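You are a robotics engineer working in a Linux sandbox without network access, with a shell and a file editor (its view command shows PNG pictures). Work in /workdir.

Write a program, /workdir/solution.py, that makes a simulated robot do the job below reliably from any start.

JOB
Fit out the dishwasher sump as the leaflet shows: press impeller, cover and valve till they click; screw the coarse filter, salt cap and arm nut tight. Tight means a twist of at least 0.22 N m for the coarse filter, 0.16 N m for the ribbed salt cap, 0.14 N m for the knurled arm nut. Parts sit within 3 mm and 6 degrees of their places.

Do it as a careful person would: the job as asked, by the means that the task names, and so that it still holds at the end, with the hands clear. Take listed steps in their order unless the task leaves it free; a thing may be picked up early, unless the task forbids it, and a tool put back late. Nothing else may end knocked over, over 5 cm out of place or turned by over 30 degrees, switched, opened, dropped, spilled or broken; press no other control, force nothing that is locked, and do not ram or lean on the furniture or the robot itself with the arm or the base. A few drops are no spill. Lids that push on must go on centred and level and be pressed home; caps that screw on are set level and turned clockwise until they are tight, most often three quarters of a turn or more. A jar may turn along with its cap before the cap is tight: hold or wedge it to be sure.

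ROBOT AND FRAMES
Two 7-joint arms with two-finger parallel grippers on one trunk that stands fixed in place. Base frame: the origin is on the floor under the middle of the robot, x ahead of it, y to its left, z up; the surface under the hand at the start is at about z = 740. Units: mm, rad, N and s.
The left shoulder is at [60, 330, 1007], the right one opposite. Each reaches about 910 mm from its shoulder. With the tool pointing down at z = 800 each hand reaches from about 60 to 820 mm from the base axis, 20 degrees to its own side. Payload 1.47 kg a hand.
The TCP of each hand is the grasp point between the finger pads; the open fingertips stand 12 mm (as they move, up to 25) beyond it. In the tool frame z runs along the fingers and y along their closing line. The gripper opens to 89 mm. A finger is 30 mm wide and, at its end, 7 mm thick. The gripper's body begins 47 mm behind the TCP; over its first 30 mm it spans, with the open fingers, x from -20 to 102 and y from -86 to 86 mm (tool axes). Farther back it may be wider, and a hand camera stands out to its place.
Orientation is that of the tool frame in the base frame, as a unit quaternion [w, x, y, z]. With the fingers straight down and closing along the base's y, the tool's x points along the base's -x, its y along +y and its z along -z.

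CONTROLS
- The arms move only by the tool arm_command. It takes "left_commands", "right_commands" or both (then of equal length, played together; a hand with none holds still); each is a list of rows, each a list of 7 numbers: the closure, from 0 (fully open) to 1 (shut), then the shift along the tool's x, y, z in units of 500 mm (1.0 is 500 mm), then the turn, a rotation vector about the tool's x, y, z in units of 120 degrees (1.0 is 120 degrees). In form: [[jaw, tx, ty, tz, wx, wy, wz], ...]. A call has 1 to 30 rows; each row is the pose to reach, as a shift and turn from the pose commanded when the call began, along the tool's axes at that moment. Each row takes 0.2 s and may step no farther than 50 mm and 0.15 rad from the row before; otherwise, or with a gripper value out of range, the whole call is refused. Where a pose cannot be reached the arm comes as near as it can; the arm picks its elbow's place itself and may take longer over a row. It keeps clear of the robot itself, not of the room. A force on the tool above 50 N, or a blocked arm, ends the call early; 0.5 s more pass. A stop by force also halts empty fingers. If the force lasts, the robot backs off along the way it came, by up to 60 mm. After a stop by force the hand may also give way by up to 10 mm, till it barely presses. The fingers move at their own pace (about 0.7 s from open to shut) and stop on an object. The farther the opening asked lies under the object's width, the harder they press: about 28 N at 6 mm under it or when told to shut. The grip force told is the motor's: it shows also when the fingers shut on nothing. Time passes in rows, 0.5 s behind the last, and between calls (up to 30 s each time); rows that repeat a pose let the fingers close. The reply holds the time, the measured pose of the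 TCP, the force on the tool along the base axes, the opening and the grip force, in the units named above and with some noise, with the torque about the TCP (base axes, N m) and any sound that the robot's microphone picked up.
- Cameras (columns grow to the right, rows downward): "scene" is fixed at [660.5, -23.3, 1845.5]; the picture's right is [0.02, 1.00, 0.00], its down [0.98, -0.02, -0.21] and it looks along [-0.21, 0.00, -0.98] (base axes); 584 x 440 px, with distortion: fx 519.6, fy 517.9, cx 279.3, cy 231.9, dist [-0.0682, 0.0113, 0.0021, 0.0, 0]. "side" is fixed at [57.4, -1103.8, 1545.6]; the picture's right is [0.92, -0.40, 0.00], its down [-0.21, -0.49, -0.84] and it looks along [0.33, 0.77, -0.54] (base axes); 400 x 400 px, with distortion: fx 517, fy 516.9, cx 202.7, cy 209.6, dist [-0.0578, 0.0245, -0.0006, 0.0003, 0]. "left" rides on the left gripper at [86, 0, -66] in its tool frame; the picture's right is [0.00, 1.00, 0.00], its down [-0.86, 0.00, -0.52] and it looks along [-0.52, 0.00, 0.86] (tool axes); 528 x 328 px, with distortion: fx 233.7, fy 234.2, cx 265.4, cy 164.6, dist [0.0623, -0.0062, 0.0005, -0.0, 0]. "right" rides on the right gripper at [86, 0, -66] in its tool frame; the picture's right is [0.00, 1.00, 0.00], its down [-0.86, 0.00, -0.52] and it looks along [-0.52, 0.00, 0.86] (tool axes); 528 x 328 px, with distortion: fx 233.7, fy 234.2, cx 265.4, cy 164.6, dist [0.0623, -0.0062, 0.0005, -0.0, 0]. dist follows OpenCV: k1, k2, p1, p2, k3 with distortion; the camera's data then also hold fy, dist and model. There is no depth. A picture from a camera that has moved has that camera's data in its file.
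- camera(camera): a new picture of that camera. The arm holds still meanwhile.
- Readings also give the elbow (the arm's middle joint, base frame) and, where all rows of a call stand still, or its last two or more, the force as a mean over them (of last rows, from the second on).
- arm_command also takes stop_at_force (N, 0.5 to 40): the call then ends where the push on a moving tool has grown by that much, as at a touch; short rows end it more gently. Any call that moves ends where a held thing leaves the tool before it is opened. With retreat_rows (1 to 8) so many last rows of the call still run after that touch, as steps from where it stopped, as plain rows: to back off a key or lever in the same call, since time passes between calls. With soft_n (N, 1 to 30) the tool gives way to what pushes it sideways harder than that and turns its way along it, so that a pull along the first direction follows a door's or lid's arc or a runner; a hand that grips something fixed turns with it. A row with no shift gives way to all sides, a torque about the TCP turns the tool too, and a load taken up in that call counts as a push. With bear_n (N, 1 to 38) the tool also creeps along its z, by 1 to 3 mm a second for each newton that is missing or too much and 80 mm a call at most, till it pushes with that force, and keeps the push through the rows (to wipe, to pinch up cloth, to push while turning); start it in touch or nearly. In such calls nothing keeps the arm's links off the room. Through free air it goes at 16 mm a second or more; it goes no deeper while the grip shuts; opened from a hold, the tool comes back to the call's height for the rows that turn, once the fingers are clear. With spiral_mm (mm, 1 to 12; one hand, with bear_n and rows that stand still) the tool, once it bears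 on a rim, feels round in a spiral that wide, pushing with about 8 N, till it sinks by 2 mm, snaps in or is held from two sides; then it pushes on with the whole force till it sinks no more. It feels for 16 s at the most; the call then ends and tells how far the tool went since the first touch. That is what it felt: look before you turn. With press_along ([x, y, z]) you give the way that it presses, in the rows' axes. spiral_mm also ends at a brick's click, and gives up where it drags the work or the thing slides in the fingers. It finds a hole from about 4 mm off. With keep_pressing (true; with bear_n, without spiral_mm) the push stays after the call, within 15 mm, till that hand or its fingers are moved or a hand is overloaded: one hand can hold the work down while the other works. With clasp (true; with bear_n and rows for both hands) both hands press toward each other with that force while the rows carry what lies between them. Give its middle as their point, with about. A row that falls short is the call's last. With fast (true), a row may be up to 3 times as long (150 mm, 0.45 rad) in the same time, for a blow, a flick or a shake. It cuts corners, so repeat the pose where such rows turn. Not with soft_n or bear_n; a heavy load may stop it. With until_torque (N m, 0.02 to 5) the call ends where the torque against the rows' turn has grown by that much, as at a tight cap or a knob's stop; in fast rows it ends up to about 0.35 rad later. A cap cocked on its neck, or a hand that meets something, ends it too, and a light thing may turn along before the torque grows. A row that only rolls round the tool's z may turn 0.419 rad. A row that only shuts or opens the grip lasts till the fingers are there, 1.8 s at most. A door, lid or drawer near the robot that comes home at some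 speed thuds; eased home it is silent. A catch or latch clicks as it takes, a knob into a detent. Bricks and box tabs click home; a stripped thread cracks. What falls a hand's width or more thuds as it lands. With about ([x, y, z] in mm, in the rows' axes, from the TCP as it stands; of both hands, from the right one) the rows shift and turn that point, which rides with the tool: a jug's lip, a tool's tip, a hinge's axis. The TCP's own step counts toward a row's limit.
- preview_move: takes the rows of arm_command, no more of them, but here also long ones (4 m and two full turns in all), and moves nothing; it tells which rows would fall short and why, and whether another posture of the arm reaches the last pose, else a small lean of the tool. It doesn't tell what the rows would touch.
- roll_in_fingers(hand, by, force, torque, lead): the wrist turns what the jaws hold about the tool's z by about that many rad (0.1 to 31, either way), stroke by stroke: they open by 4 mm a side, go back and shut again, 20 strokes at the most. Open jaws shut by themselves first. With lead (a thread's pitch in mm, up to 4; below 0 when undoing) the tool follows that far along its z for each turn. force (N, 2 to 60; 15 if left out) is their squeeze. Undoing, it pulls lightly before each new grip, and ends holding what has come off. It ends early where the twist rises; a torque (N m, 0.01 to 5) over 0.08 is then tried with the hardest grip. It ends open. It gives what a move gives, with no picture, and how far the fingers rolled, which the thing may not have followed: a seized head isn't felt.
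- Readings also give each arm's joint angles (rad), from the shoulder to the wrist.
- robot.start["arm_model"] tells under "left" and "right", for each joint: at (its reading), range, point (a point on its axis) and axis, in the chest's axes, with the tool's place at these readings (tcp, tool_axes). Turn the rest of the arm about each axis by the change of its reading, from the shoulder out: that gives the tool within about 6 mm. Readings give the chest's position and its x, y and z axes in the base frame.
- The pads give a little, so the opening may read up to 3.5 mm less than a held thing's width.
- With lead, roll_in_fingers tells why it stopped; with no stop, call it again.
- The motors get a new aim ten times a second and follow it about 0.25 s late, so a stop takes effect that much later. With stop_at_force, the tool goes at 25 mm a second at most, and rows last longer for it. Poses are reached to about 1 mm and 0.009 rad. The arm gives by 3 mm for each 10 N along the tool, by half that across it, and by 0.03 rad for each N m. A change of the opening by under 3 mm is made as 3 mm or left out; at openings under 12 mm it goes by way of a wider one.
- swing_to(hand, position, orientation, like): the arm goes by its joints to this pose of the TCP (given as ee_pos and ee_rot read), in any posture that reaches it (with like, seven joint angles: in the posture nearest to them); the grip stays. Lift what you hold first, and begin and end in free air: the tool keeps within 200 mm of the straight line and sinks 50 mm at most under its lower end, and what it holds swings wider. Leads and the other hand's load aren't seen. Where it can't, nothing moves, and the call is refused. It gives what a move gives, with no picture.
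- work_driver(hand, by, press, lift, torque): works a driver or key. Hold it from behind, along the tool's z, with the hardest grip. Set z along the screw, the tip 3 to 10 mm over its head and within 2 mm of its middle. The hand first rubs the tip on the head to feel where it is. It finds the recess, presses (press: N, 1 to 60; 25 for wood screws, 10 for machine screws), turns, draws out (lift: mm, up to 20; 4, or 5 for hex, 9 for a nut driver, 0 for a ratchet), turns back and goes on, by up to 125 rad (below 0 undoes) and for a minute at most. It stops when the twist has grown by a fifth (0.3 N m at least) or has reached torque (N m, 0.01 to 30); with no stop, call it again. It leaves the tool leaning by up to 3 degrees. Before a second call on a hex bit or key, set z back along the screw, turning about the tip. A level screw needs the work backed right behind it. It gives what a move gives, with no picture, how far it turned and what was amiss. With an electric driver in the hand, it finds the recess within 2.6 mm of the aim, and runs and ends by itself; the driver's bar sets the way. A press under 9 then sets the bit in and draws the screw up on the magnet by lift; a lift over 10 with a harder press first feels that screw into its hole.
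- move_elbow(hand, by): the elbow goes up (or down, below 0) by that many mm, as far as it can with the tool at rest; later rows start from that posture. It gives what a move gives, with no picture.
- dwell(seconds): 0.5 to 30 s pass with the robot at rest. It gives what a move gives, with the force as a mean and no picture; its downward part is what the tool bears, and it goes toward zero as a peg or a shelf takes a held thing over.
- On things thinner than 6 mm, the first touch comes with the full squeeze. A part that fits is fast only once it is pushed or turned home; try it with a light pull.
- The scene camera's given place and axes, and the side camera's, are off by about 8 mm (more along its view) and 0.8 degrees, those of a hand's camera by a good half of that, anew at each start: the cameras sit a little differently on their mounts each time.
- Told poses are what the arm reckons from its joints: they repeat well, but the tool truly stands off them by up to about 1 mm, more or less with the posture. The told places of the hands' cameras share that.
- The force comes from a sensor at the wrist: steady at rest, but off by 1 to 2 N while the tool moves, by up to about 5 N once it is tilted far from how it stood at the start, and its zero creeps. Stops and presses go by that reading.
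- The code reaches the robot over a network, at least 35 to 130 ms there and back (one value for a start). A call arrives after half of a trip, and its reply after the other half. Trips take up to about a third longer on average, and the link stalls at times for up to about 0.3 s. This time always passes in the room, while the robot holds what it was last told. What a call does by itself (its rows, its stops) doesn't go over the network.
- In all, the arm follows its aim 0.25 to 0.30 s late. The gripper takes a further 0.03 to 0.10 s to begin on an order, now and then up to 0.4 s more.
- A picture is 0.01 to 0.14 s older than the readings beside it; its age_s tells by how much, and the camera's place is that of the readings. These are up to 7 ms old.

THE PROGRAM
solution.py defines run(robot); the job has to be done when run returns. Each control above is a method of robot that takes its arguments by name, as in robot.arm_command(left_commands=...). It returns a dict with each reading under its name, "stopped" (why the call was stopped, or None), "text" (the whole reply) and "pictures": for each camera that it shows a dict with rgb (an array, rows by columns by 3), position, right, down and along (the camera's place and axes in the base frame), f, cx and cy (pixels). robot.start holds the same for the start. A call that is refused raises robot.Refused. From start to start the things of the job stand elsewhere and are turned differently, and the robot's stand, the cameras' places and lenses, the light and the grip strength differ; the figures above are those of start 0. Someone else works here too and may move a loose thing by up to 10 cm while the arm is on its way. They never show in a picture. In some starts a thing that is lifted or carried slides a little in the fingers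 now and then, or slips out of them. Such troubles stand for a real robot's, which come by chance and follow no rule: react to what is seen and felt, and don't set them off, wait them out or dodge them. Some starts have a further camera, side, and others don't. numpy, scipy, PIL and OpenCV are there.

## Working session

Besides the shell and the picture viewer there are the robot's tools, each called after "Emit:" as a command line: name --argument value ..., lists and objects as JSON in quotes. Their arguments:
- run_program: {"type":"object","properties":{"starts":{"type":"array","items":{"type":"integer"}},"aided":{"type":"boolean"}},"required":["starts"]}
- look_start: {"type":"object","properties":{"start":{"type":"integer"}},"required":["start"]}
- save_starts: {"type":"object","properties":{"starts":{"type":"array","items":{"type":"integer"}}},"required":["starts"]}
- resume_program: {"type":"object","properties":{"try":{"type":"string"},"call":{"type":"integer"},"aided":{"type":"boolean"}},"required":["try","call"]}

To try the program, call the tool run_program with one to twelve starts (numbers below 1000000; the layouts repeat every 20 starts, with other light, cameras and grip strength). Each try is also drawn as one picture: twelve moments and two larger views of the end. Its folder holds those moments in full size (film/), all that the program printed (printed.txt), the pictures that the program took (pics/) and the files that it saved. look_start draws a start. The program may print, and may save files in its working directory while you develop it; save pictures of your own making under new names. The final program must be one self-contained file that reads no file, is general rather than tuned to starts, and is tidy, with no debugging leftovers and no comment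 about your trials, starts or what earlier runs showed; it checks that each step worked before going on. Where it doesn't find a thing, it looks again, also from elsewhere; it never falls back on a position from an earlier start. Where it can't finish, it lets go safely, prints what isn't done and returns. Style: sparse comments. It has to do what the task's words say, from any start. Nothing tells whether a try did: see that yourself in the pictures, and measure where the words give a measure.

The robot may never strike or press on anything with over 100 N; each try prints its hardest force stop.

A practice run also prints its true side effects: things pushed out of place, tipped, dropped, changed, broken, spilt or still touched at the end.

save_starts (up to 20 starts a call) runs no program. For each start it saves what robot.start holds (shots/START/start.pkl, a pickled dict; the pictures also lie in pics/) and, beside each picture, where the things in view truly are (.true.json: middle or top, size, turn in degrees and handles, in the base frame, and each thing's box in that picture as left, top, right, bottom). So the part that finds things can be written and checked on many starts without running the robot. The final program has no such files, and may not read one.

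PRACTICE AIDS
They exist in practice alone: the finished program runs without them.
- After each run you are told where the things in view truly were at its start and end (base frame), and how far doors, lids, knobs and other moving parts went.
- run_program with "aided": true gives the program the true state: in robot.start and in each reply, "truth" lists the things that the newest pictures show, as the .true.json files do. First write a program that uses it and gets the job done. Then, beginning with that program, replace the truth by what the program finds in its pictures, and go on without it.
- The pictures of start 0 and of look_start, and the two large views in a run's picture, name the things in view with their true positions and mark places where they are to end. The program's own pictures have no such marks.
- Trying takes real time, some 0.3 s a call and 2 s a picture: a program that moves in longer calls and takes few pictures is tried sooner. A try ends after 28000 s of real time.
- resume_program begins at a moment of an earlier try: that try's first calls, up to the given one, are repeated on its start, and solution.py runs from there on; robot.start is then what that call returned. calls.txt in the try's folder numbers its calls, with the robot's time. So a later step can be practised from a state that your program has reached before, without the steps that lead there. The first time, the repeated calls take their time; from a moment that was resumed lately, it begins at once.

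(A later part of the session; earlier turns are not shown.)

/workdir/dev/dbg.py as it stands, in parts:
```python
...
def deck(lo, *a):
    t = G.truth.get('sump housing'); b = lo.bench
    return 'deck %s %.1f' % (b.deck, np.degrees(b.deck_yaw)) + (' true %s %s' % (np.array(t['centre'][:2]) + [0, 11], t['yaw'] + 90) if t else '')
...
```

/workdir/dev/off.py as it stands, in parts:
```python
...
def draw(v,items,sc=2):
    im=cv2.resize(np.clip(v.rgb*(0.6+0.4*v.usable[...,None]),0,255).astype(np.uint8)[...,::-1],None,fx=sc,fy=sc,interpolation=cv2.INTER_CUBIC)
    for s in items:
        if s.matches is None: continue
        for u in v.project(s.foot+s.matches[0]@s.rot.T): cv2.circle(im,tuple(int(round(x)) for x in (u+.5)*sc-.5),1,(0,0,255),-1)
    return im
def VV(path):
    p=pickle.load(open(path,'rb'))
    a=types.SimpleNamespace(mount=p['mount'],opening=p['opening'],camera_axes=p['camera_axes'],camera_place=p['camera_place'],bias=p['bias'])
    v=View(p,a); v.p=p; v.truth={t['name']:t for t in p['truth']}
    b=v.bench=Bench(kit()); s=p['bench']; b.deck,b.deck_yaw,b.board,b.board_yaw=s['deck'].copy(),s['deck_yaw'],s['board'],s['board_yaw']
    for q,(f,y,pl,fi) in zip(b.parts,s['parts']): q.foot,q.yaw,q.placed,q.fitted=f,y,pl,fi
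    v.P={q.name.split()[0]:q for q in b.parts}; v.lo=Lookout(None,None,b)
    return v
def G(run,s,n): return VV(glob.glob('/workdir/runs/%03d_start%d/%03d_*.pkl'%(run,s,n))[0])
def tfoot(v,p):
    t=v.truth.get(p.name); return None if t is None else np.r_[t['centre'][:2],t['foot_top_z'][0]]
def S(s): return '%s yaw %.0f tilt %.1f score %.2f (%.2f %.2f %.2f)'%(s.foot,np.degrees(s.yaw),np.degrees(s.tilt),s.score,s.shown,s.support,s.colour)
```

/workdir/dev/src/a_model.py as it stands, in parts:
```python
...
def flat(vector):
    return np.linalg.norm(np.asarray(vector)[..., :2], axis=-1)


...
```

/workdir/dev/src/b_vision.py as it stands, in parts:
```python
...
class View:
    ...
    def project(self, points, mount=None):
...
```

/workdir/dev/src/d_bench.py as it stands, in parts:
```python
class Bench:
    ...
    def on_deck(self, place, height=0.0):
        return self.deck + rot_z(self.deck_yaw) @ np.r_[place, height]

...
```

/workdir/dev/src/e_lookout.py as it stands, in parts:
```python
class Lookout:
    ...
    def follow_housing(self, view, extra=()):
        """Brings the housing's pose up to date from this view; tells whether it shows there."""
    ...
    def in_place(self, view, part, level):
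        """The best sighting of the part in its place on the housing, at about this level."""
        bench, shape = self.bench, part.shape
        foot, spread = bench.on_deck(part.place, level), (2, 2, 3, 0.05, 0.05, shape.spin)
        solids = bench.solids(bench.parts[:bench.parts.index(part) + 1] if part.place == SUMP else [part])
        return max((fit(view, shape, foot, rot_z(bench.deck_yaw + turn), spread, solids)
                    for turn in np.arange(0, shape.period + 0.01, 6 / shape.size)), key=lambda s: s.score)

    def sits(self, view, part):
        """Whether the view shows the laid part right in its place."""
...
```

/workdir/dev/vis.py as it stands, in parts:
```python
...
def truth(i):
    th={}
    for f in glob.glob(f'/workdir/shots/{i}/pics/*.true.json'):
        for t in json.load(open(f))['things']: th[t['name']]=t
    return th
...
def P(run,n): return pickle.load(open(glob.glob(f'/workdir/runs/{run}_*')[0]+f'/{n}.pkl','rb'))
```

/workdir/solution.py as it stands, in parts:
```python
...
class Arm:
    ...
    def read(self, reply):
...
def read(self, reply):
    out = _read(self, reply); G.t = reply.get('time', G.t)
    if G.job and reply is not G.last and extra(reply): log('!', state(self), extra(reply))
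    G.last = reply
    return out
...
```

```bash
cd /workdir/runs; c() { sed 's/  */ /g; s/\[ /[/g; s/ \]/]/g' | cut -c1-200; }; for s in 60; do echo == $s; awk '/> install flat/{f=1} f' 015_start$s/log.txt | c | tail -n +90 | grep -vE "follow_housing|fit seen|< lower|line_up" | head -70; done
```

```text
== 60
 390 > let_go
 390 > set_down r [-31.4 65.2 44.] yaw -1.57 F [-0.4 -0.1 -0.1] Tz 0.01 w 66.8/28 [610. -292. 762.]
 402 < release r [71.4 -226.4 -27.1] yaw -1.57 F [-0.3 0. 0.7] Tz 0.01 w 76.6/0 -> 
 402 < set_down r [71.4 -226.4 -27.1] yaw -1.57 F [-0.3 0. 0.7] Tz 0.01 w 76.6/0 [610. -292. 762.] -> 
 403 < let_go -> 
 403 > install flat filter@[72.2 -227.2 -50.] -180
 403 > hunt flat filter@[72.2 -227.2 -50.] -180 [609.2 -291.2 784.9]
 406 look 036_flat_filter TRUE [71.2 -226.2 -50.] 0.0 tilt 0
 406 assign [] left ['flat filter']
 413 look 037_flat_filter TRUE [71.2 -226.2 -50.] 0.0 tilt 0
 413 assign [] left ['flat filter']
 417 look 038_flat_filter TRUE [71.2 -226.2 -50.] 0.0 tilt 0
 417 assign [] left ['flat filter']
 421 look 039_flat_filter TRUE [71.2 -226.2 -50.] 0.0 tilt 0
 421 assign [] left ['flat filter']
 428 look 040_flat_filter TRUE [71.2 -226.2 -50.] 0.0 tilt 0
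 428 assign [] left ['flat filter']
 437 look 041_flat_filter TRUE [71.2 -226.2 -50.] 0.0 tilt 0
 437 < in_place flat filter 0 -> seen [-33.2 63.8 -0.3] score 0.72 (0.70 0.72 0.96) tilt 1.2 yaw 0.2 
 437 < in_place flat filter 0 -> seen [-33.2 63.8 -0.3] score 0.72 (0.70 0.72 0.96) tilt 1.2 yaw 0.2 
 437 < sits flat filter -> True 
 437 < hunt flat filter@[-33.2 63.8 -0.3] 0 [609.2 -291.2 784.9] -> 
 440 look 042_flat_filter TRUE [71.4 -225.8 -50.] 0.0 tilt 0
 440 < in_place flat filter@[-32.9 64.1 0.] 0 0 -> seen [-33.6 64.7 0.4] score 0.45 (1.00 0.45 0.90) tilt 0.8 yaw 0.2 
 440 < sits flat filter@[-32.9 64.1 0.] 0 -> False 
 444 look 043_flat_filter TRUE [71.3 -226.1 -50.] 0.0 tilt 0
 444 < in_place flat filter@[-32.9 64. 0.] 0 0 -> seen [-32.3 64.9 1.4] score 0.48 (1.00 0.48 0.91) tilt 1.4 yaw 0.1 
 444 < sits flat filter@[-32.9 64. 0.] 0 -> True 
 444 < lay r [-32.5 64.2 92.] yaw 0.82 F [-0.1 0.1 0.6] Tz 0.02 w 88.9/0 flat filter@[-32.9 64. 0.] 0 -> 
 444 < install flat filter@[-32.9 64. 0.] 0 -> 
 444 > install ribbed salt cap@[-84.8 -290.3 -50.4] 0
 451 look 044_ribbed_salt_cap TRUE [-84.7 -290. -50.] 0.0 tilt 0
 451 < locate r [-85. -289.8 38.6] yaw 0.72 F [-0.2 0. 0.8] Tz 0.02 w 67.9/0 ribbed salt cap@[-85.3 -290.5 -50.] 0 -> 
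 460 < grip r [-85.4 -290.7 -22.] yaw 0.72 F [-0.2 0. 0.6] Tz 0.01 w 53.9/28 ribbed salt cap@[-85.3 -290.5 -50.] 0 0.72 -> 
 465 look 045_ribbed_salt_cap TRUE [-46.7 -91. 40.] -5.0 tilt 0
 471 < insert r [-46.1 -92. 39.] yaw 0.65 F [-2.1 -1.4 4.7] Tz 0.00 w 53.9/28 ribbed salt cap@[-45.9 -92.1 5.] -53 -> 
 520 ! r [-45.4 -91.5 34.2] yaw -1.31 F [-0.2 -0.4 0.4] Tz 0.02 w 67.2/0 ['fingers rolled: 11.519', 'strokes: 6', 'stopped: the twist at the wrist rose to the torque asked for']
 522 ! r [-45.4 -91.4 34.4] yaw -1.33 F [-0.4 0.4 0.7] Tz -0.23 w 54.2/27 ['stopped in row 2 (right hand): the torque grew by the amount asked; the commanded pose is now the measured one']
 522 < twist r [-45.4 -91.4 34.4] yaw -1.33 F [-0.4 0.4 0.7] Tz -0.23 w 54.2/27 0.50 0.24 0.04 -> True 
 525 < release r [-45.4 -91.4 34.3] yaw -1.32 F [-0.1 0.2 0.3] Tz 0.02 w 64.4/0 -> 
 530 < feel r [-45.8 -91.6 48.3] yaw -1.19 F [-2.7 -1.3 6.7] Tz 0.02 w 0.0/22 ribbed salt cap@[-45.9 -92.1 5.] -166 -> 0.00 
 533 < screw r [-45.7 -91.3 68.4] yaw -1.19 F [-0.3 0. 0.4] Tz 0.02 w 0.0/23 ribbed salt cap@[-45.9 -92.1 5.] -166 -> 
 533 < install ribbed salt cap@[-45.9 -92.1 5.] -166 -> 
 533 > install coarse filter@[-74.3 289.2 -50.8] -1
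 538 look 046_coarse_filter TRUE [-74.3 290.2 -50.] 0.0 tilt 0
 538 < locate l [-74.1 289. 75.1] yaw 1.55 F [-0.2 0.1 0.] Tz 0.00 w 24.1/0 coarse filter@[-73.2 289.4 -50.] 3 -> 
 543 < grip l [-73. 289.3 17.2] yaw 1.62 F [-0.3 0.2 0.1] Tz 0.00 w 10.1/28 coarse filter@[-73.2 289.4 -50.] 3 1.62 -> 
 548 look 047_coarse_filter TRUE [-33.3 65.2 33.] 14.0 tilt 0
 555 < insert l [-33.5 64. 45.8] yaw 1.81 F [-2.6 1.2 4.6] Tz 0.04 w 10.1/28 coarse filter@[-32.8 64.1 -23.3] 14 -> 
 563 < twist l [-33.8 65.1 44.3] yaw -0.88 F [-4.8 3.3 4.3] Tz 0.09 w 10.1/27 4.90 0.33 0.09 -> False 
 566 < release l [-33.8 65.2 44.2] yaw -0.88 F [-0.2 0.1 -0.2] Tz 0.00 w 19.9/0 -> 
 568 ! l [-33.6 65.2 44.] yaw -1.18 F [-0.1 0.1 0.4] Tz -0.21 w 10.1/27 ['stopped in row 4 (left hand): the torque grew by the amount asked; the commanded pose is now the measured one']
 568 < twist l [-33.6 65.2 44.] yaw -1.18 F [-0.1 0.1 0.4] Tz -0.21 w 10.1/27 2.21 0.33 0.09 -> True 
 570 < release l [-33.6 65.2 42.9] yaw -1.17 F [-0.2 -0.1 0.] Tz 0.00 w 19.9/0 -> 
 573 ! l [-33.6 65.2 43.] yaw -1.21 F [-0.1 0.4 0.1] Tz -0.24 w 10.1/28 ['stopped in row 3 (left hand): the torque grew by the amount asked; the commanded pose is now the measured one']
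 573 < twist l [-33.6 65.2 43.] yaw -1.21 F [-0.1 0.4 0.1] Tz -0.24 w 10.1/28 0.50 0.33 0.04 -> True 
 575 < release l [-33.6 65.1 42.1] yaw -1.20 F [-0.4 -0.2 0.7] Tz -0.01 w 19.9/0 -> 
 580 < feel l [-32.7 64.4 57.6] yaw -1.17 F [-2.7 1.6 5.6] Tz -0.02 w 0.0/22 coarse filter@[-32.8 64.1 -23.3] -159 -> 0.60 
 583 < screw l [-32.4 64.4 77.1] yaw -1.17 F [-0.1 -0.1 0.1] Tz -0.01 w 0.0/22 coarse filter@[-32.8 64.1 -23.3] -159 -> 
 583 < install coarse filter@[-32.8 64.1 -23.3] -159 -> 
 583 > install bearing ring@[-31.9 -255.4 -50.6] 0
 591 look 048_bearing_ring TRUE [-31.4 -255.6 -50.] 0.0 tilt 0
 591 < locate r [-32. -255.1 26.] yaw -1.03 F [0.3 -0.1 0.5] Tz 0.01 w 46.5/0 bearing ring@[-32.3 -255.3 -50.] 0 -> 
 598 < grip r [-32.5 -255.1 -24.5] yaw -1.03 F [0.1 -0.5 -0.1] Tz 0.02 w 31.8/29 bearing ring@[-32.3 -255.3 -50.] 0 -1.03 -> 
 604 look 049_bearing_ring TRUE [13.6 -29.6 95.] -20.0 tilt 0
 611 < insert r [12.2 -29.7 58.9] yaw -1.13 F [-1. -0.6 5.] Tz 0.02 w 30.8/28 bearing ring@[12. -30. 34.] -154 -> 
 613 < release r [11.5 -30.1 58.5] yaw -1.13 F [0.2 -0.5 0.5] Tz 0.02 w 42.0/0 -> 
 616 look 050_bearing_ring TRUE [12.1 -30.1 34.] -20.0 tilt 0
 616 < in_place bearing ring@[11.9 -30. 34.] -154 34 -> seen [11.3 -29.7 33.1] score 0.78 (0.50 0.78 0.90) tilt 0.9 yaw -0.1 
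 616 < sits bearing ring@[11.9 -30. 34.] -154 -> True 
```

```bash
cd /workdir/runs; c() { sed 's/  */ /g; s/\[ /[/g; s/ \]/]/g' | cut -c1-250; }; awk '/> install knurled/{f=1} f' 015_start75/log.txt | c | grep -vE "fit seen" | head -50; echo; awk '/> install short/{f=1} f' 015_start63/log.txt | c | head -16
```

```text
 546 > install knurled arm nut@[75.9 -240.4 -49.2] 0
 549 look 038_knurled_arm_nut TRUE [75.5 -241. -50.] 0.0 tilt 0
 549 < locate r [75.9 -239.9 38.7] yaw 1.53 F [-0.7 0. 0.5] Tz 0.00 w 43.7/0 knurled arm nut@[76. -241.4 -50.] 0 -> 
 555 < grip r [76.3 -241.4 -20.1] yaw 1.53 F [-0.8 0.2 0.5] Tz -0.01 w 29.4/28 knurled arm nut@[76. -241.4 -50.] 0 1.53 -> 
 560 look 039_knurled_arm_nut TRUE [12.5 -30. 94.] -7.0 tilt 0
 560 < follow_housing -> True deck [537.3 -114. 812.] -0.7 true [537. -115.] -1.0
 560 < line_up r [12.2 -30.1 124.3] yaw 1.41 F [-0.6 -0.2 0.4] Tz 0.00 w 29.4/28 -> 0.00 hold [-0. 0.7 29.9]
 567 < lower r [11.2 -31.4 97.2] yaw 1.41 F [-1.3 -2.7 6.3] Tz 0.01 w 29.4/28 908.86 5 -> 
 567 < insert r [11.2 -31.4 97.2] yaw 1.41 F [-1.3 -2.7 6.3] Tz 0.01 w 29.4/28 knurled arm nut@[11.7 -30.1 60.] -9 -> 
 633 ! r [11.3 -32. 94.3] yaw -2.97 F [-0.7 0.1 0.4] Tz -0.01 w 45.0/0 ['fingers rolled: 20.071', 'strokes: 7']
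 696 ! r [11. -31.7 92.4] yaw -2.99 F [-0.9 -0.2 0.4] Tz -0.01 w 45.0/0 ['fingers rolled: 15.708', 'strokes: 6']
 720 ! r [10.9 -32.5 92.3] yaw -1.74 F [-0.4 0.2 0.7] Tz -0.01 w 45.0/0 ['fingers rolled: 1.484', 'strokes: 3', 'stopped: the twist at the wrist rose to the torque asked for']
 728 ! r [16. -28.6 124.8] yaw 0.59 F [-0.7 0.1 0.6] Tz -0.02 w 0.0/20 ['stopped in row 6 (right hand): the held thing left the tool; the commanded pose is now the measured one']
 730 ! r [13.3 -31.5 102.9] yaw 1.16 F [-0.3 -0.4 0.6] Tz -0.01 w 0.0/20 ["stopped in row 6 (right hand): the force on the tool changed by as much as was asked; the commanded pose now lies on the row's line, as far along as the tool got"]
 734 ! r [12.6 -31.8 102.5] yaw 1.40 F [-2.9 -1.2 4.3] Tz -0.04 w 0.0/22 ['stopped in row 2 (right hand): the force on the tool passed its limit at 58 N (the readings are from after the stop); the commanded pose is now the measured one']
 734 X wind_back Trouble('the right hand did not get to its place')
 734 X screw Trouble('the right hand did not get to its place')
 734 X install Trouble('the right hand did not get to its place')
 734 > let_go
 736 < let_go -> 
 736 > install knurled arm nut@[11.7 -30.1 60.] -9
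 736 > hunt knurled arm nut@[11.7 -30.1 60.] -9 [549.9 -145.8 914.5]
 744 look 040_knurled_arm_nut TRUE [23.7 -37. 61.] 128.0 tilt 0
 744 < follow_housing -> False deck [537.3 -114. 812.] -0.7 true [548. -122.] 5.0
 744 assign [] left ['knurled arm nut']
 750 look 041_knurled_arm_nut TRUE [23.7 -37. 61.] 128.0 tilt 0
 750 < follow_housing -> False deck [537.3 -114. 812.] -0.7 true [548. -122.] 5.0
 750 assign [] left ['knurled arm nut']
 754 look 042_knurled_arm_nut TRUE [23.7 -37. 61.] 128.0 tilt 0
 754 < follow_housing -> False deck [537.3 -114. 812.] -0.7 true [548. -122.] 5.0
 754 assign [] left ['knurled arm nut']
 757 look 043_knurled_arm_nut TRUE [23.7 -37. 61.] 128.0 tilt 0
 757 assign [] left ['knurled arm nut']
 764 look 044_knurled_arm_nut TRUE [23.7 -37. 61.] 128.0 tilt 0
 764 assign ['knurled arm nut@[182.9 -292.7 1.] 0'] left []
 767 look 045_knurled_arm_nut TRUE [23.7 -37. 61.] 128.0 tilt 0
 767 assign [] left ['knurled arm nut']
 767 X locate Trouble('the knurled arm nut is not where it was')
 777 look 046_knurled_arm_nut TRUE [23.7 -37. 61.] 128.0 tilt 0
 777 < follow_housing -> False deck [537.3 -114. 812.] -0.7 true [548. -122.] 5.0
 777 assign [] left ['knurled arm nut']
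 784 look 047_knurled_arm_nut TRUE [23.7 -37. 61.] 128.0 tilt 0
 784 < follow_housing -> False deck [537.3 -114. 812.] -0.7 true [548. -122.] 5.0
 784 assign [] left ['knurled arm nut']
 796 look 048_knurled_arm_nut TRUE [23.7 -37. 61.] 128.0 tilt 0
 796 assign [] left ['knurled arm nut']
 803 look 049_knurled_arm_nut TRUE [23.7 -37. 61.] 128.0 tilt 0
 803 assign [] left ['knurled arm nut']
 803 X hunt Trouble('the knurled arm nut is not to be seen')
 803 X install Trouble('the knurled arm nut is not to be seen')

 480 > install short spray arm@[0.1 -376.6 -44.] 90
 485 look 032_short_spray_arm TRUE [-0.4 -374.7 -50.] 90.0 tilt 0
 485 < locate r [-0.2 -376.5 39.] yaw -0.00 F [-0.2 -0.1 -0.2] Tz 0.00 w 55.5/0 short spray arm@[-3.4 -375.6 -45.2] 91 -> 
 494 < grip r [-3.6 -375.9 -18.6] yaw 0.01 F [-0.2 -0.1 -0.2] Tz 0.00 w 41.9/28 short spray arm@[-3.4 -375.6 -45.2] 91 0.01 -> 
 500 ! r [11.4 -30.9 120.7] yaw 1.57 F [0. -0.1 0.] Tz 0.00 w 0.0/22 ['stopped in row 14 (right hand): the held thing left the tool; the commanded pose is now the measured one']
 500 X insert Trouble('the right hand was stopped on its way')
 500 X install Trouble('the right hand was stopped on its way')
 500 > let_go
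 501 < let_go -> 
 501 > install short spray arm@[-3.4 -375.6 -45.2] 91
 501 > hunt short spray arm@[-3.4 -375.6 -45.2] 91 [649.8 -96.2 932.7]
 506 look 033_short_spray_arm TRUE [-2.4 -89.7 0.] 214.0 tilt 90
 506 < follow_housing -> True deck [638.4 -65. 812.] 0.0 true [638. -65.] 0.0
 506 < in_place short spray arm 41 -> seen [11.5 -30.3 41.7] score 0.29 (0.87 0.32 0.48) tilt 1.3 yaw 6.2 
 506 < in_place short spray arm 41 -> seen [11.5 -30.3 41.7] score 0.29 (0.87 0.32 0.48) tilt 1.3 yaw 6.2 
 506 < sits short spray arm -> False 
```

```bash
cd /workdir/runs; ls 014_start49 | grep -v pkl; cat 014_start49/printed.txt; cd ../dev; cat st.py; python3 st.py 15; python3 st.py 14
```

```text
calls.txt
film
film.png
log.txt
pics
printed.txt
solution.py
the right hand was stopped as it rose.
the short spray arm does not go in.
the short spray arm is not where it was.
undone 0 []
import sys,re,glob
import numpy as np
run=sys.argv[1]
def nums(s): return [float(x) for x in re.findall(r'-?\d+\.?\d*',s)]
for d in sorted(glob.glob('/workdir/runs/%s_*'%run)):
    L=open(d+'/log.txt').read().split('\n'); out=[]; cur=None
    for k,l in enumerate(L):
        if '> install' in l: name=l.split('install ')[1].split('@')[0]; cur=name.split()[-1][:4] if name.split()[-1] not in('filter','ring') else name[:4]
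        if ' look ' in l and 'TRUE' in l: t=nums(l.split('TRUE')[1])
        if '< line_up' in l:
            pos=nums(l.split('line_up')[1])[:3]; hold=nums(l.split('hold')[1])
            out.append('%s %+.1f'%(cur,t[2]-(pos[2]-hold[2])))
        if 'X ' in l and 'X install' in l: out.append('X')
    print(d[-7:],' '.join(out))
```

```bash
cd /workdir/runs; for d in 015_start*; do echo "== $d"; cat $d/printed.txt | cut -c1-200; grep -h "left the tool" $d/log.txt | cut -c1-100; done
```

```text
== 015_start60
the flat filter does not go in.
the flat filter does not sit right.
the flat filter does not go in.
the fingers met something at the knurled arm nut.
the fingers met something at the knurled arm nut.
the fingers met something at the knurled arm nut.
the fingers met something at the knurled arm nut.
the fingers met something at the knurled arm nut.
the fingers met something at the knurled arm nut.
undone 1 ['knurled arm nut']
== 015_start61
undone 0 []
== 015_start63
the right hand was stopped on its way.
the short spray arm is not to be seen.
the short spray arm is not to be seen.
the short spray arm is not to be seen.
the short spray arm is not to be seen.
the short spray arm is not to be seen.
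undone 3 ['short spray arm']
 500    ! r [ 11.4 -30.9 120.7] yaw 1.57 F [ 0.  -0.1  0. ] Tz 0.00 w 0.0/22 ['stopped in row 14 (ri
== 015_start65
the flat filter does not go in.
the flat filter does not go in.
the flat filter is not to be seen.
the fingers met something at the knurled arm nut.
the fingers met something at the knurled arm nut.
the fingers met something at the knurled arm nut.
the fingers met something at the knurled arm nut.
the fingers met something at the knurled arm nut.
the fingers met something at the knurled arm nut.
undone 1 ['knurled arm nut']
== 015_start66
the flat filter does not go in.
the flat filter does not go in.
the fingers met something at the knurled arm nut.
the fingers met something at the knurled arm nut.
the fingers met something at the knurled arm nut.
the fingers met something at the knurled arm nut.
the fingers met something at the knurled arm nut.
the fingers met something at the knurled arm nut.
undone 1 ['knurled arm nut']
== 015_start67
the flat filter does not go in.
the controller broke the call off; the robot may have moved.
undone 0 []
== 015_start68
the flat filter does not go in.
undone 0 []
== 015_start70
the flat filter does not go in.
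the flat filter is not where it was.
the flat filter is not where it was.
the flat filter is not where it was.
undone 0 []
== 015_start72
undone 0 []
== 015_start75
the right hand did not get to its place.
the knurled arm nut is not to be seen.
the knurled arm nut is not to be seen.
the knurled arm nut is not to be seen.
the knurled arm nut is not to be seen.
the knurled arm nut is not to be seen.
undone 1 ['knurled arm nut']
 728     ! r [ 16.  -28.6 124.8] yaw 0.59 F [-0.7  0.1  0.6] Tz -0.02 w 0.0/20 ['stopped in row 6 (r
```

```bash
cd /workdir/dev; python3 st.py 015; python3 st.py 014; cd ../runs; grep -n -B6 -A10 "broke" 015_start67/log.txt | sed 's/  */ /g; s/\[ /[/g; s/ \]/]/g' | cut -c1-210 | head -50; grep -n "broke" -B2 -A2 015_start67/calls.txt | cut -c1-300
```

```text
start60 valv +0.1 impe -0.1 micr -0.7 cove -0.6 seal +0.4 flat -0.5 flat -0.3 flat -0.2 X flat +0.6 flat -0.4 X flat -0.2 flat +0.9 flat +0.0 X cap +0.4 coar -0.2 bear +0.7 arm -0.8 wash -0.1 X X X X X X
start61 valv +0.7 impe +0.2 micr +0.2 cove -0.1 seal -0.3 flat -0.2 cap -0.8 coar -0.6 bear -0.8 arm +0.1 wash +0.0 nut +0.6
start63 valv +0.4 impe +0.0 micr -0.9 cove +0.3 seal +0.5 flat -0.7 cap +4.2 coar -0.4 bear -0.3 X X X X X X
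start65 valv -0.7 impe +0.1 micr -1.0 cove -0.5 seal -0.9 flat -0.5 flat -0.9 flat -0.5 X flat -0.3 flat -0.1 flat -0.4 X X cap +0.0 coar +0.1 bear -0.4 arm -0.9 wash -0.6 X X X X X X
start66 valv +0.0 impe -0.1 micr +0.1 cove -0.4 seal +0.4 flat +0.0 flat +0.0 flat +0.3 X flat -0.7 flat -4.4 flat -3.3 X cap +0.1 coar -0.7 bear -0.2 arm -1.3 wash -0.3 X X X X X X
start67 valv -0.7 impe +0.0 micr -0.1 cove +0.0 seal -0.4 flat +0.3 flat +0.3 flat +0.2 X cap +0.2 coar +0.0 bear +0.4 arm +0.1 wash +0.5 nut -0.6 X
start68 valv +0.0 impe +0.4 micr +0.0 cove +0.0 seal +0.0 flat -0.8 flat -5.4 flat -0.7 X flat -0.6 cap -0.3 coar -0.2 bear +0.2 arm -0.5 wash +0.2 nut +0.2
start70 valv -0.0 impe -0.2 micr -0.0 cove -0.1 seal -0.1 flat -0.8 flat -0.7 flat +0.1 X X X X cap -0.3 coar +0.2 coar +0.2 bear -0.2 arm -1.2 wash -0.3 nut -0.2
start72 valv +0.4 impe -0.1 micr +0.1 cove -0.1 seal -0.1 flat -0.4 cap -0.8 coar -0.8 bear -0.1 arm -0.8 wash -0.2 nut +0.3
start75 valv +0.6 impe -0.1 micr -0.1 cove -0.4 seal -0.5 flat -0.6 cap -0.4 coar -1.2 bear -0.5 arm -4.1 wash +0.5 nut -0.4 X X X X X X
start42 valv -0.3 X impe -0.5 micr -0.7 cove -0.9 seal -0.4 flat -0.6 cap -0.2 coar -1.1 bear -0.7 arm -0.7 arm -1.0 wash +0.2 nut +0.4
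start44 valv -0.4 impe -0.4 micr -0.4 cove +0.2 seal -0.7 flat -0.7 cap -0.5 coar -0.8 bear +0.1 arm +0.1 wash -0.9 nut -0.1
start49 valv -0.2 impe -0.5 micr +0.2 cove -0.6 X seal -0.9 flat -0.1 cap +0.1 coar -0.3 bear -0.3 arm -7.1 arm -6.7 arm -7.0 X X arm +0.8 wash -0.1 nut +0.4
start57 valv +0.3 X impe +0.2 micr +0.1 cove +0.1 seal -0.4 flat -1.1 cap -0.4 coar -0.1 bear +0.0 arm -0.8 wash -0.7 nut +0.1
256- 532 look 041_knurled_arm_nut TRUE [11.1 -28.9 95.] 6.0 tilt 0
257- 532 fit seen [11.8 -30. 95.9] score 0.67 (0.92 0.74 0.52) tilt 1.2 yaw 177.8
258- 532 < follow_housing -> True deck [587.7 -16.5 812.] 0.1 true [587. -14.] 0.0
259- 532 < line_up r [11.4 -28.3 125.1] yaw -1.61 F [-0.6 0.2 -0.1] Tz 0.00 w 29.6/28 -> 0.00 hold [0.2 -0.6 29.5]
260- 537 < lower r [11.8 -28.9 96.8] yaw -1.61 F [-3.5 0.9 6.2] Tz 0.00 w 29.6/28 908.46 5 -> 
261- 537 < insert r [11.8 -28.9 96.8] yaw -1.61 F [-3.5 0.9 6.2] Tz 0.00 w 29.6/28 knurled arm nut@[12. -30. 60.] -182 -> 
262: 537 X screw Refused('the controller broke the call off; the robot may have moved')
263: 537 X install Refused('the controller broke the call off; the robot may have moved')
264- 537 > let_go
265- 597 < let_go -> 
266- 597 > install knurled arm nut@[12. -30. 60.] -182
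267- 597 > hunt knurled arm nut@[12. -30. 60.] -182 [599.5 -45.4 908.8]
268- 601 look 042_knurled_arm_nut TRUE [11.3 -27.5 65.] -63.0 tilt 0
269- 601 < follow_housing -> True deck [587.8 -15.4 812.] 0.0 true [587. -14.] 0.0
270- 601 < in_place knurled arm nut 67 -> seen [12.8 -30.5 66.1] score 0.89 (1.00 0.89 0.80) tilt 0.6 yaw 0.0 
271- 601 < hunt knurled arm nut@[12.8 -30.5 66.1] 0 [599.5 -45.4 908.8] -> 
272- 602 look 043_knurled_arm_nut TRUE [11.2 -28.6 65.] -63.0 tilt 0
273- 602 < locate r [12.9 -30. 154.6] yaw -0.83 F [-0.4 -0.1 -0.4] Tz 0.00 w 44.0/0 knurled arm nut@[12.6 -30.4 65.9] 0 -> 
```

```bash
cd /workdir/runs; c() { sed 's/  */ /g; s/\[ /[/g; s/ \]/]/g' | cut -c1-200; }; awk '/> install flat/{f=1} /> install ribbed/{f=0} f' 015_start70/log.txt | c | tail -n +20 | grep -vE "follow_housing" | head -60
```

```text
 282 < lower l [-31.7 64.3 27.6] yaw 1.58 F [0.8 -0.5 3.3] Tz 0.00 w 66.7/28 835.66 5 -> 
 284 X insert Trouble('the flat filter does not go in')
 284 X install Trouble('the flat filter does not go in')
 284 > let_go
 285 < let_go -> 
 285 > install flat filter@[59.7 244.6 -42.] 0
 285 > hunt flat filter@[59.7 244.6 -42.] 0 [558.1 0.3 851.6]
 289 look 025_flat_filter TRUE [-31.2 66. 4.] 0.0 tilt 6
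 289 < in_place flat filter 0 -> seen [-34.3 64.1 -3.1] score 0.56 (0.87 0.56 0.70) tilt 2.7 yaw 6.0 
 289 < in_place flat filter 0 -> seen [-34.3 64.1 -3.1] score 0.56 (0.87 0.56 0.70) tilt 2.7 yaw 6.0 
 289 < sits flat filter -> False 
 289 assign ['flat filter@[-31.2 64.7 0.4] 2'] left []
 293 look 026_flat_filter TRUE [-31.3 66. 4.] 0.0 tilt 6
 293 fit seen [-30.7 64. 0.] score 0.49 (1.00 0.49 0.82) tilt 0.0 yaw 0.8
 293 < locate l [-31.2 64.8 93.1] yaw 1.60 F [0.2 0.1 0.3] Tz 0.01 w 80.7/0 flat filter@[-30.7 64. 0.] 1 -> 
 293 < hunt flat filter@[-30.7 64. 0.] 1 [558.1 0.3 851.6] -> 
 301 look 027_flat_filter TRUE [-31.3 66. 4.] 0.0 tilt 6
 301 assign [] left ['flat filter']
 301 X locate Trouble('the flat filter is not where it was')
 301 X install Trouble('the flat filter is not where it was')
 301 > let_go
 301 < let_go -> 
 301 > install flat filter@[-30.7 64. 0.] 1
 301 > hunt flat filter@[-30.7 64. 0.] 1 [558.6 -1. 812.]
 305 look 028_flat_filter TRUE [-31.3 66. 4.] 0.0 tilt 6
 305 < in_place flat filter 0 -> seen [-32.9 64.6 0.6] score 0.50 (0.93 0.50 0.98) tilt 6.6 yaw 0.2 
 305 < in_place flat filter 0 -> seen [-32.9 64.6 0.6] score 0.50 (0.93 0.50 0.98) tilt 6.6 yaw 0.2 
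 305 < sits flat filter -> False 
 305 assign ['flat filter@[-31.2 66.9 0.] -0'] left []
 309 look 029_flat_filter TRUE [-29.7 65.7 4.] 0.0 tilt 6
 309 assign [] left ['flat filter']
 309 fit seen [-28.5 69. 0.] score 0.49 (1.00 0.49 0.99) tilt 0.0 yaw 1.7
 309 < locate r [-32. 67.3 92.2] yaw -1.57 F [-0.3 -0.2 0.3] Tz 0.00 w 80.3/0 flat filter@[-28.5 69. 0.] 2 -> 
 309 < hunt flat filter@[-28.5 69. 0.] 2 [558.6 -1. 812.] -> 
 318 look 030_flat_filter TRUE [-29.7 65.7 4.] 0.0 tilt 6
 318 assign [] left ['flat filter']
 318 X locate Trouble('the flat filter is not where it was')
 318 X install Trouble('the flat filter is not where it was')
 318 > let_go
 318 < let_go -> 
 318 > install flat filter@[-28.5 69. 0.] 2
 318 > hunt flat filter@[-28.5 69. 0.] 2 [559.2 4.3 812.]
 321 look 031_flat_filter TRUE [-29.7 65.7 4.] 0.0 tilt 6
 321 < in_place flat filter 0 -> seen [-31.7 65.5 1.] score 0.65 (1.00 0.65 0.97) tilt 3.3 yaw -0.4 
 321 < in_place flat filter 0 -> seen [-31.7 65.5 1.] score 0.65 (1.00 0.65 0.97) tilt 3.3 yaw -0.4 
 321 < sits flat filter -> False 
 321 < hunt flat filter@[-31.7 65.5 1.] -0 [559.2 4.3 812.] -> 
 326 look 032_flat_filter TRUE [-31.3 65.9 4.] 0.0 tilt 6
 326 assign [] left ['flat filter']
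 326 X locate Trouble('the flat filter is not where it was')
 326 X install Trouble('the flat filter is not where it was')
 326 > let_go
 326 < let_go -> 
 326 > install flat filter@[-31.7 65.5 1.] -0
 326 > hunt flat filter@[-31.7 65.5 1.] -0 [557.6 0.6 813.]
 329 look 033_flat_filter TRUE [-31.3 65.9 4.] 0.0 tilt 6
 329 < in_place flat filter 0 -> seen [-34.4 63.7 -4.6] score 0.55 (0.86 0.56 0.65) tilt 3.7 yaw 174.3 
 329 < in_place flat filter 0 -> seen [-34.4 63.7 -4.6] score 0.55 (0.86 0.56 0.65) tilt 3.7 yaw 174.3 
 329 < sits flat filter -> False 
 329 assign ['flat filter@[-31.6 64.8 -0.2] -0'] left []
```

```bash
cd /workdir/runs; c() { sed 's/  */ /g; s/\[ /[/g; s/ \]/]/g' | cut -c1-170; }; for f in 009_start11 012_start25 013_start50 014_start49; do echo "== $f"; ls $f | grep -c . ; grep -h -B3 -A3 "left the tool" $f/log.txt $f/printed.txt 2>/dev/null | c | head -9; done; echo; for f in 015_start63:ribbed 015_start75:short 014_start49:short; do d=${f%%:*}; k=${f##*:}; echo == $f; awk "/> install $k/{f=1} f" $d/log.txt | c | head -10; done
```

```text
== 009_start11
55
== coarse filter
 TRUE coarse filter_look [-75. 290.] foot -50.0 -90.0 0
311 grip [-75.7 289.6 17.6] F [0.2 0.2 -0.3] Tz 0.0 w 10.1 27.7 
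315 TROUBLE the left hand was stopped on its way [-33.3 63.6 101.1] F [0.1 0.1 0.] Tz 0.0 w 0.0 23.3 ['stopped in row 11 (left hand): the held thing left the tool; the co
 TRUE coarse filter_trouble [-33. 64.] foot -21.0 -62.0 0
== bearing ring
 TRUE bearing ring_look [0. -200.] foot -50.0 -90.0 0
== 012_start25
10
 30 < lower r [-63.15 -192.91 -24.8] yaw -1.27 F [-1.3 0.2 3.4] Tz -0.01 w 19.5/0 786.91 3 -> 
 31 floor 0.39316982378238663 grip 1.4
 36 GRIP 2.1 r [-63.75 -192.91 -22.6] yaw -1.27 F [-1.3 0. 2.9] Tz -0.03 w 10.8/28
 38 ! r [-63.75 -193.01 59.4] yaw -1.27 F [-0.1 0.1 -0.2] Tz 0.00 w 0.0/22 ['stopped in row 6 (right hand): the held thing left the tool; the commanded pose is now the me
== 013_start50
10
 35 < locate r [-84.42 -201.18 23.76] yaw -1.17 F [0.3 -0.5 0.4] Tz -0.01 w 19.9/0 seal ring@[-85.17 -199.3 -50.] 0 -> 
 42 < grip r [-64.92 -190.78 -24.24] yaw -1.16 F [0.1 -0.5 0.4] Tz 0.00 w 10.8/28 seal ring@[-85.17 -199.3 -50.] 0 -1.16 -> 
 42 GRIP 0.9 tilt 0.16 ex 0.0 [-0.29 22.2 25.62]
 45 ! r [-24.42 -85.48 65.26] yaw -1.22 F [0.4 -0.5 0.5] Tz 0.00 w 0.0/22 ['stopped in row 5 (right hand): the held thing left the tool; the commanded pose is now the mea
== 014_start49
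60
 199 fit seen [-83.8 -200.8 -50.] score 0.82 (0.88 0.82 0.94) tilt 0.0 yaw 0.0
 199 < locate r [-85.5 -199.4 22.8] yaw -1.50 F [-0.2 -0.3 0.2] Tz 0.00 w 19.8/0 seal ring@[-83.8 -200.8 -50.] 0 -> 
 205 < grip r [-61.8 -199.5 -24.3] yaw -1.51 F [-0.2 -0.3 0.1] Tz -0.01 w 10.9/28 seal ring@[-83.8 -200.8 -50.] 0 -1.51 -> 
 207 ! r [-61.1 -199. 58.8] yaw -1.51 F [-0.3 0. -0.3] Tz -0.02 w 0.0/23 ['stopped in row 6 (right hand): the held thing left the tool; the commanded pose is now the meas
 207 X insert Trouble('the right hand was stopped as it rose')
 207 X install Trouble('the right hand was stopped as it rose')
 207 > let_go

== 015_start63:ribbed
 300 > install ribbed salt cap@[-84.5 -290.1 -49.8] 0
 307 look 025_ribbed_salt_cap TRUE [-85.1 -290.1 -50.] 0.0 tilt 0
 307 fit seen [-84.8 -290.2 -50.] score 0.92 (1.00 0.92 0.99) tilt 0.0 yaw 0.0
 307 fit seen [-84.8 -290.2 -50.] score 0.92 (1.00 0.92 0.99) tilt 0.0 yaw 0.0
 307 < locate r [-84.6 -290.5 39.5] yaw -1.62 F [0. 0. -0.2] Tz 0.00 w 68.5/0 ribbed salt cap@[-84.8 -290.2 -50.] 0 -> 
 317 < grip r [-84.9 -290. -22.] yaw -1.62 F [-0.1 -0.2 -0.1] Tz 0.00 w 53.9/28 ribbed salt cap@[-84.8 -290.2 -50.] 0 -1.62 -> 
 321 look 026_ribbed_salt_cap TRUE [-46.1 -91.1 44.] 4.0 tilt 0
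 321 fit seen [-45.4 -94. 39.9] score 0.16 (0.92 0.16 0.84) tilt 4.5 yaw -177.0
 321 < follow_housing -> True deck [638.8 -65.5 812.] -0.1 true [638. -65.] 0.0
 321 < line_up r [-47.4 -90.9 67.8] yaw -1.52 F [0. -0.2 -0.3] Tz 0.00 w 53.9/28 -> 0.00 hold [0.2 0. 28.]
== 015_start75:short
 485 > install short spray arm@[1.3 -375.3 -48.9] 90
 490 look 032_short_spray_arm TRUE [0.5 -375.2 -50.] 90.0 tilt 0
 490 fit seen [0.5 -374.9 -50.] score 1.00 (0.88 1.00 0.92) tilt 0.0 yaw 90.1
 490 fit seen [0.5 -374.9 -50.] score 1.00 (0.88 1.00 0.92) tilt 0.0 yaw 90.1
 490 < locate r [0.8 -375. 35.1] yaw 0.00 F [-0.7 0.3 0.2] Tz 0.00 w 55.5/0 short spray arm@[0.5 -374.9 -50.] 90 -> 
 499 < grip r [0.6 -374.2 -23.3] yaw 0.00 F [-1.6 0.5 2.6] Tz 0.00 w 41.9/28 short spray arm@[0.5 -374.9 -50.] 90 0.00 -> 
 506 look 033_short_spray_arm TRUE [11.5 -30.2 91.] 179.0 tilt 0
 506 fit seen [11.8 -30.5 92.] score 0.76 (0.76 0.76 0.92) tilt 0.0 yaw -0.5
 506 < follow_housing -> True deck [537.3 -115.6 812.] -0.6 true [537. -115.] -1.0
 506 < line_up r [11.9 -29. 121.8] yaw 1.56 F [-0.7 0.2 -0.1] Tz 0.00 w 41.9/28 -> 0.00 hold [-0.3 0.8 26.7]
== 014_start49:short
 453 > install short spray arm@[0.9 -375.6 -45.6] 90
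 458 look 034_short_spray_arm TRUE [0.4 -374.2 -50.] 90.0 tilt 0
 458 fit seen [1.4 -375. -50.] score 1.00 (0.93 1.00 0.86) tilt 0.0 yaw 90.2
 458 fit seen [1.4 -375. -50.] score 1.00 (0.93 1.00 0.86) tilt 0.0 yaw 90.2
 458 < locate r [0.5 -375.6 38.] yaw 0.00 F [0.1 0. -0.2] Tz 0.01 w 56.0/0 short spray arm@[1.4 -375. -50.] 90 -> 
 464 < grip r [1.4 -375. -23.7] yaw -0.01 F [0.5 -0.1 -0.1] Tz 0.01 w 41.9/28 short spray arm@[1.4 -375. -50.] 90 0.00 -> 
 471 look 035_short_spray_arm TRUE [12.4 -30.2 88.] 0.0 tilt 0
 471 fit seen [12.2 -32.1 90.2] score 0.76 (0.78 0.76 0.88) tilt 0.6 yaw 179.6
 471 fit seen [12.4 -31.4 89.4] score 0.73 (0.78 0.73 0.88) tilt 0.0 yaw 179.7
 471 < follow_housing -> True deck [487.6 -15.5 812.] -0.2 true [487. -15.] 0.0
```

```bash
cd /workdir/runs; for d in 014_start* 015_start*; do echo "$d $(ls -l --time-style=+%H:%M $d/solution.py $d/001* $d/log.txt $d/film.png | awk '{print $6}' | tr '\n' ' ') $(tail -1 $d/log.txt | cut -c1-5)"; done; head -c 1500 015_start61/calls.txt; python3 - <<'E'
import re
for s in (61,72):
    L=open('/workdir/runs/015_start%d/calls.txt'%s).read().split('\n'); print(len(L))
E
```

```text
014_start42 09:36 00:00 10:52 09:36   998 
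014_start44 09:36 00:00 10:45 09:36   830 
014_start49 09:36 00:00 10:48 09:36   802 
014_start57 09:36 00:00 10:37 09:36   714 
015_start60 11:02 00:00 12:03 11:01   747 
015_start61 11:03 00:00 12:13 11:02   716 
015_start63 11:03 00:00 12:04 11:02   843 
015_start65 11:02 00:00 12:03 11:01   762 
015_start66 11:02 00:00 12:05 11:02   746 
015_start67 11:02 00:00 12:11 11:01   744 
015_start68 11:02 00:00 12:17 11:02   780 
015_start70 11:02 00:00 12:22 11:02   842 
015_start72 11:02 00:00 12:11 11:01   728 
015_start75 11:02 00:00 12:29 11:02  1064 
1 3.7 s arm_command
2 7.1 s arm_command
3 10.1 s arm_command
4 13.6 s arm_command
5 15.2 s arm_command
6 15.2 s camera
7 19.1 s arm_command
8 22.5 s arm_command
9 22.5 s camera
10 26.6 s arm_command
11 27.4 s arm_command
12 27.4 s camera
13 32.3 s arm_command
14 35.7 s arm_command
15 37.1 s arm_command
16 37.1 s camera
17 41.0 s arm_command
18 44.4 s arm_command
19 44.5 s camera
20 48.5 s arm_command
21 49.2 s arm_command
22 49.3 s camera
23 53.2 s arm_command
24 53.3 s camera
25 55.0 s arm_command
26 57.6 s arm_command
27 58.8 s arm_command
28 59.8 s arm_command
29 61.1 s arm_command
30 63.5 s arm_command
31 65.9 s arm_command
32 65.9 s camera
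33 67.7 s arm_command
34 70.1 s arm_command
35 71.3 s arm_command
36 72.3 s arm_command
37 73.7 s arm_command
38 76.3 s arm_command
39 76.3 s camera
40 79.0 s arm_command
41 80.0 s arm_command
42 81.4 s arm_command
43 82.4 s arm_command
44 83.5 s arm_command
45 85.1 s arm_command
46 88.5 s arm_command
47 89.5 s arm_command
48 89.6 s camera
49 91.0 s arm_command
50 92.0 s arm_command
51 95.2 s arm_command
52 96.5 s arm_command
53 97.7 s arm_command
54 98.7 s arm_command
55 99.9 s arm_command
56 101.1 s arm_command
57 102.1 s arm_command
58 104.1 s arm_command
59 105.7 s arm_command
60 107.2 s arm_command
61 108.8 s arm_command
62 110.0 s arm_command
63 111.0 s arm_command
64 114.4 s arm_command
65 115.2 s arm_command
66 115.3 s camera
67 117.8 s arm_command
68 118.8 s arm_command
69 119.8 s arm_command
70 120.7 s arm_command
71 122.1 s 318
331
```

```bash
cd /workdir/dev
cat > /tmp/t1.py <<'E'
exec(open('/workdir/dev/off.py').read())
import collections
res=collections.defaultdict(list)
for d in sorted(glob.glob('/workdir/runs/01[45]_start*')):
    for f in sorted(glob.glob(d+'/*.pkl')):
        name=os.path.basename(f)[4:-4].replace('_',' ')
        if name=='start': continue
        v=VV(f); b=v.bench
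        if v.p['load'] or flat(v.tool_pos-b.deck)>160 or 'sump housing' not in v.truth: continue
        k=[p.name for p in b.parts].index(name)
        for p in b.parts[k:k+2]:
            t=tfoot(v,p)
            there=t is not None and flat(t-b.on_deck(p.place))<6
            if p is not b.parts[k]:
                if there: continue
                b.parts[k].fitted=True
            if not v.lo.follow_housing(v): continue
            pf=p.foot
            seen=v.lo.in_place(v,p,min(p.rest,p.seat+7))
            s=v.lo.sits(v,p) if p.fit=='lay' else seen.score>0.6
            ok=there and (p.fit!='lay' or abs(t[2]-812-p.seat)<1.5 and v.truth[p.name]['tilt']<3)
            res[p.name,'ok' if ok else 'bad' if there else 'absent'].append((round(seen.score,2),int(s),d[-2:]+'/'+os.path.basename(f)[:3]))
for k in sorted(res):
    r=res[k]; print(k,len(r),'accepted',sum(x[1] for x in r),'scores %.2f..%.2f'%(min(r)[0],max(r)[0]), [x[2] for x in r if x[1]!=(k[1]=='ok')][:8])
E
python3 /tmp/t1.py
```

```text
('bearing ring', 'absent') 1 accepted 0 scores 0.00..0.00 []
('bearing ring', 'ok') 14 accepted 14 scores 0.45..0.89 []
('coarse filter', 'ok') 1 accepted 1 scores 0.84..0.84 []
('flat filter', 'absent') 23 accepted 6 scores 0.27..0.72 ['60/041', '60/043', '65/044', '65/045', '66/035', '66/036']
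('flat filter', 'bad') 23 accepted 5 scores 0.41..0.89 ['70/029', '70/030', '70/034', '70/035', '70/037']
('flat filter', 'ok') 13 accepted 12 scores 0.59..0.78 ['68/025']
('knurled arm nut', 'absent') 13 accepted 0 scores 0.11..0.26 []
('knurled arm nut', 'ok') 13 accepted 12 scores 0.28..0.94 ['70/054']
('micro filter', 'ok') 14 accepted 14 scores 0.83..0.99 []
('pump cover', 'absent') 14 accepted 0 scores 0.15..0.35 []
('ribbed salt cap', 'absent') 45 accepted 0 scores 0.00..0.27 []
('seal ring', 'ok') 14 accepted 14 scores 0.38..0.58 []
('short spray arm', 'absent') 39 accepted 0 scores 0.23..0.36 []
('short spray arm', 'ok') 13 accepted 13 scores 0.81..0.93 []
('thrust washer', 'absent') 38 accepted 0 scores 0.07..0.27 []
('thrust washer', 'ok') 13 accepted 13 scores 0.74..0.92 []
```

```bash
cd /workdir/dev; cat > /tmp/t2.py <<'E'
exec(open('/workdir/dev/off.py').read())
ims=[]
for s,n in ((61,23),(60,43),(70,29),(60,29),(70,34),(68,25)):
    v=G(15,s,n); p=v.P['flat']; v.lo.follow_housing(v); seen=v.lo.in_place(v,p,0)
    print(s,n,S(seen),tfoot(v,p)-v.bench.on_deck(p.place),v.truth[p.name]['tilt'])
    im=draw(v,[seen],3); c=(v.project(v.bench.on_deck(p.place))*3).astype(int)
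    im=np.pad(im,((300,300),(300,300),(0,0)))[c[1]+300-230:c[1]+300+230,c[0]+300-250:c[0]+300+250]
    ims.append((255*(im/255.)**0.7).astype(np.uint8))
cv2.imwrite('/tmp/d01.png',np.vstack([np.hstack(ims[:3]),np.hstack(ims[3:])]))
E
python3 /tmp/t2.py
```

```text
61 23 [555.13  48.29 812.01] yaw -0 tilt 0.3 score 0.72 (1.00 0.72 0.99) [-0.38  0.71  0.  ] 0
60 43 [505.38  -0.05 813.36] yaw 0 tilt 1.4 score 0.48 (1.00 0.48 0.91) [ 104.29 -290.03  -50.  ] 0
70 29 [554.12  -1.84 814.13] yaw 0 tilt 1.1 score 0.45 (1.00 0.45 0.79) [3.29 1.31 4.  ] 6
60 29 [505.19  -2.58 815.63] yaw -2 tilt 0.2 score 0.84 (1.00 0.84 0.83) [ 1.17 -1.26  4.  ] 0
70 34 [555.5   -0.85 813.66] yaw 0 tilt 1.7 score 0.51 (1.00 0.52 0.65) [1.99 2.17 4.  ] 6
68 25 [504.66   1.2  814.01] yaw 180 tilt 2.8 score 0.75 (1.00 0.75 0.92) [ 0.45 -0.13  0.  ] 2
```

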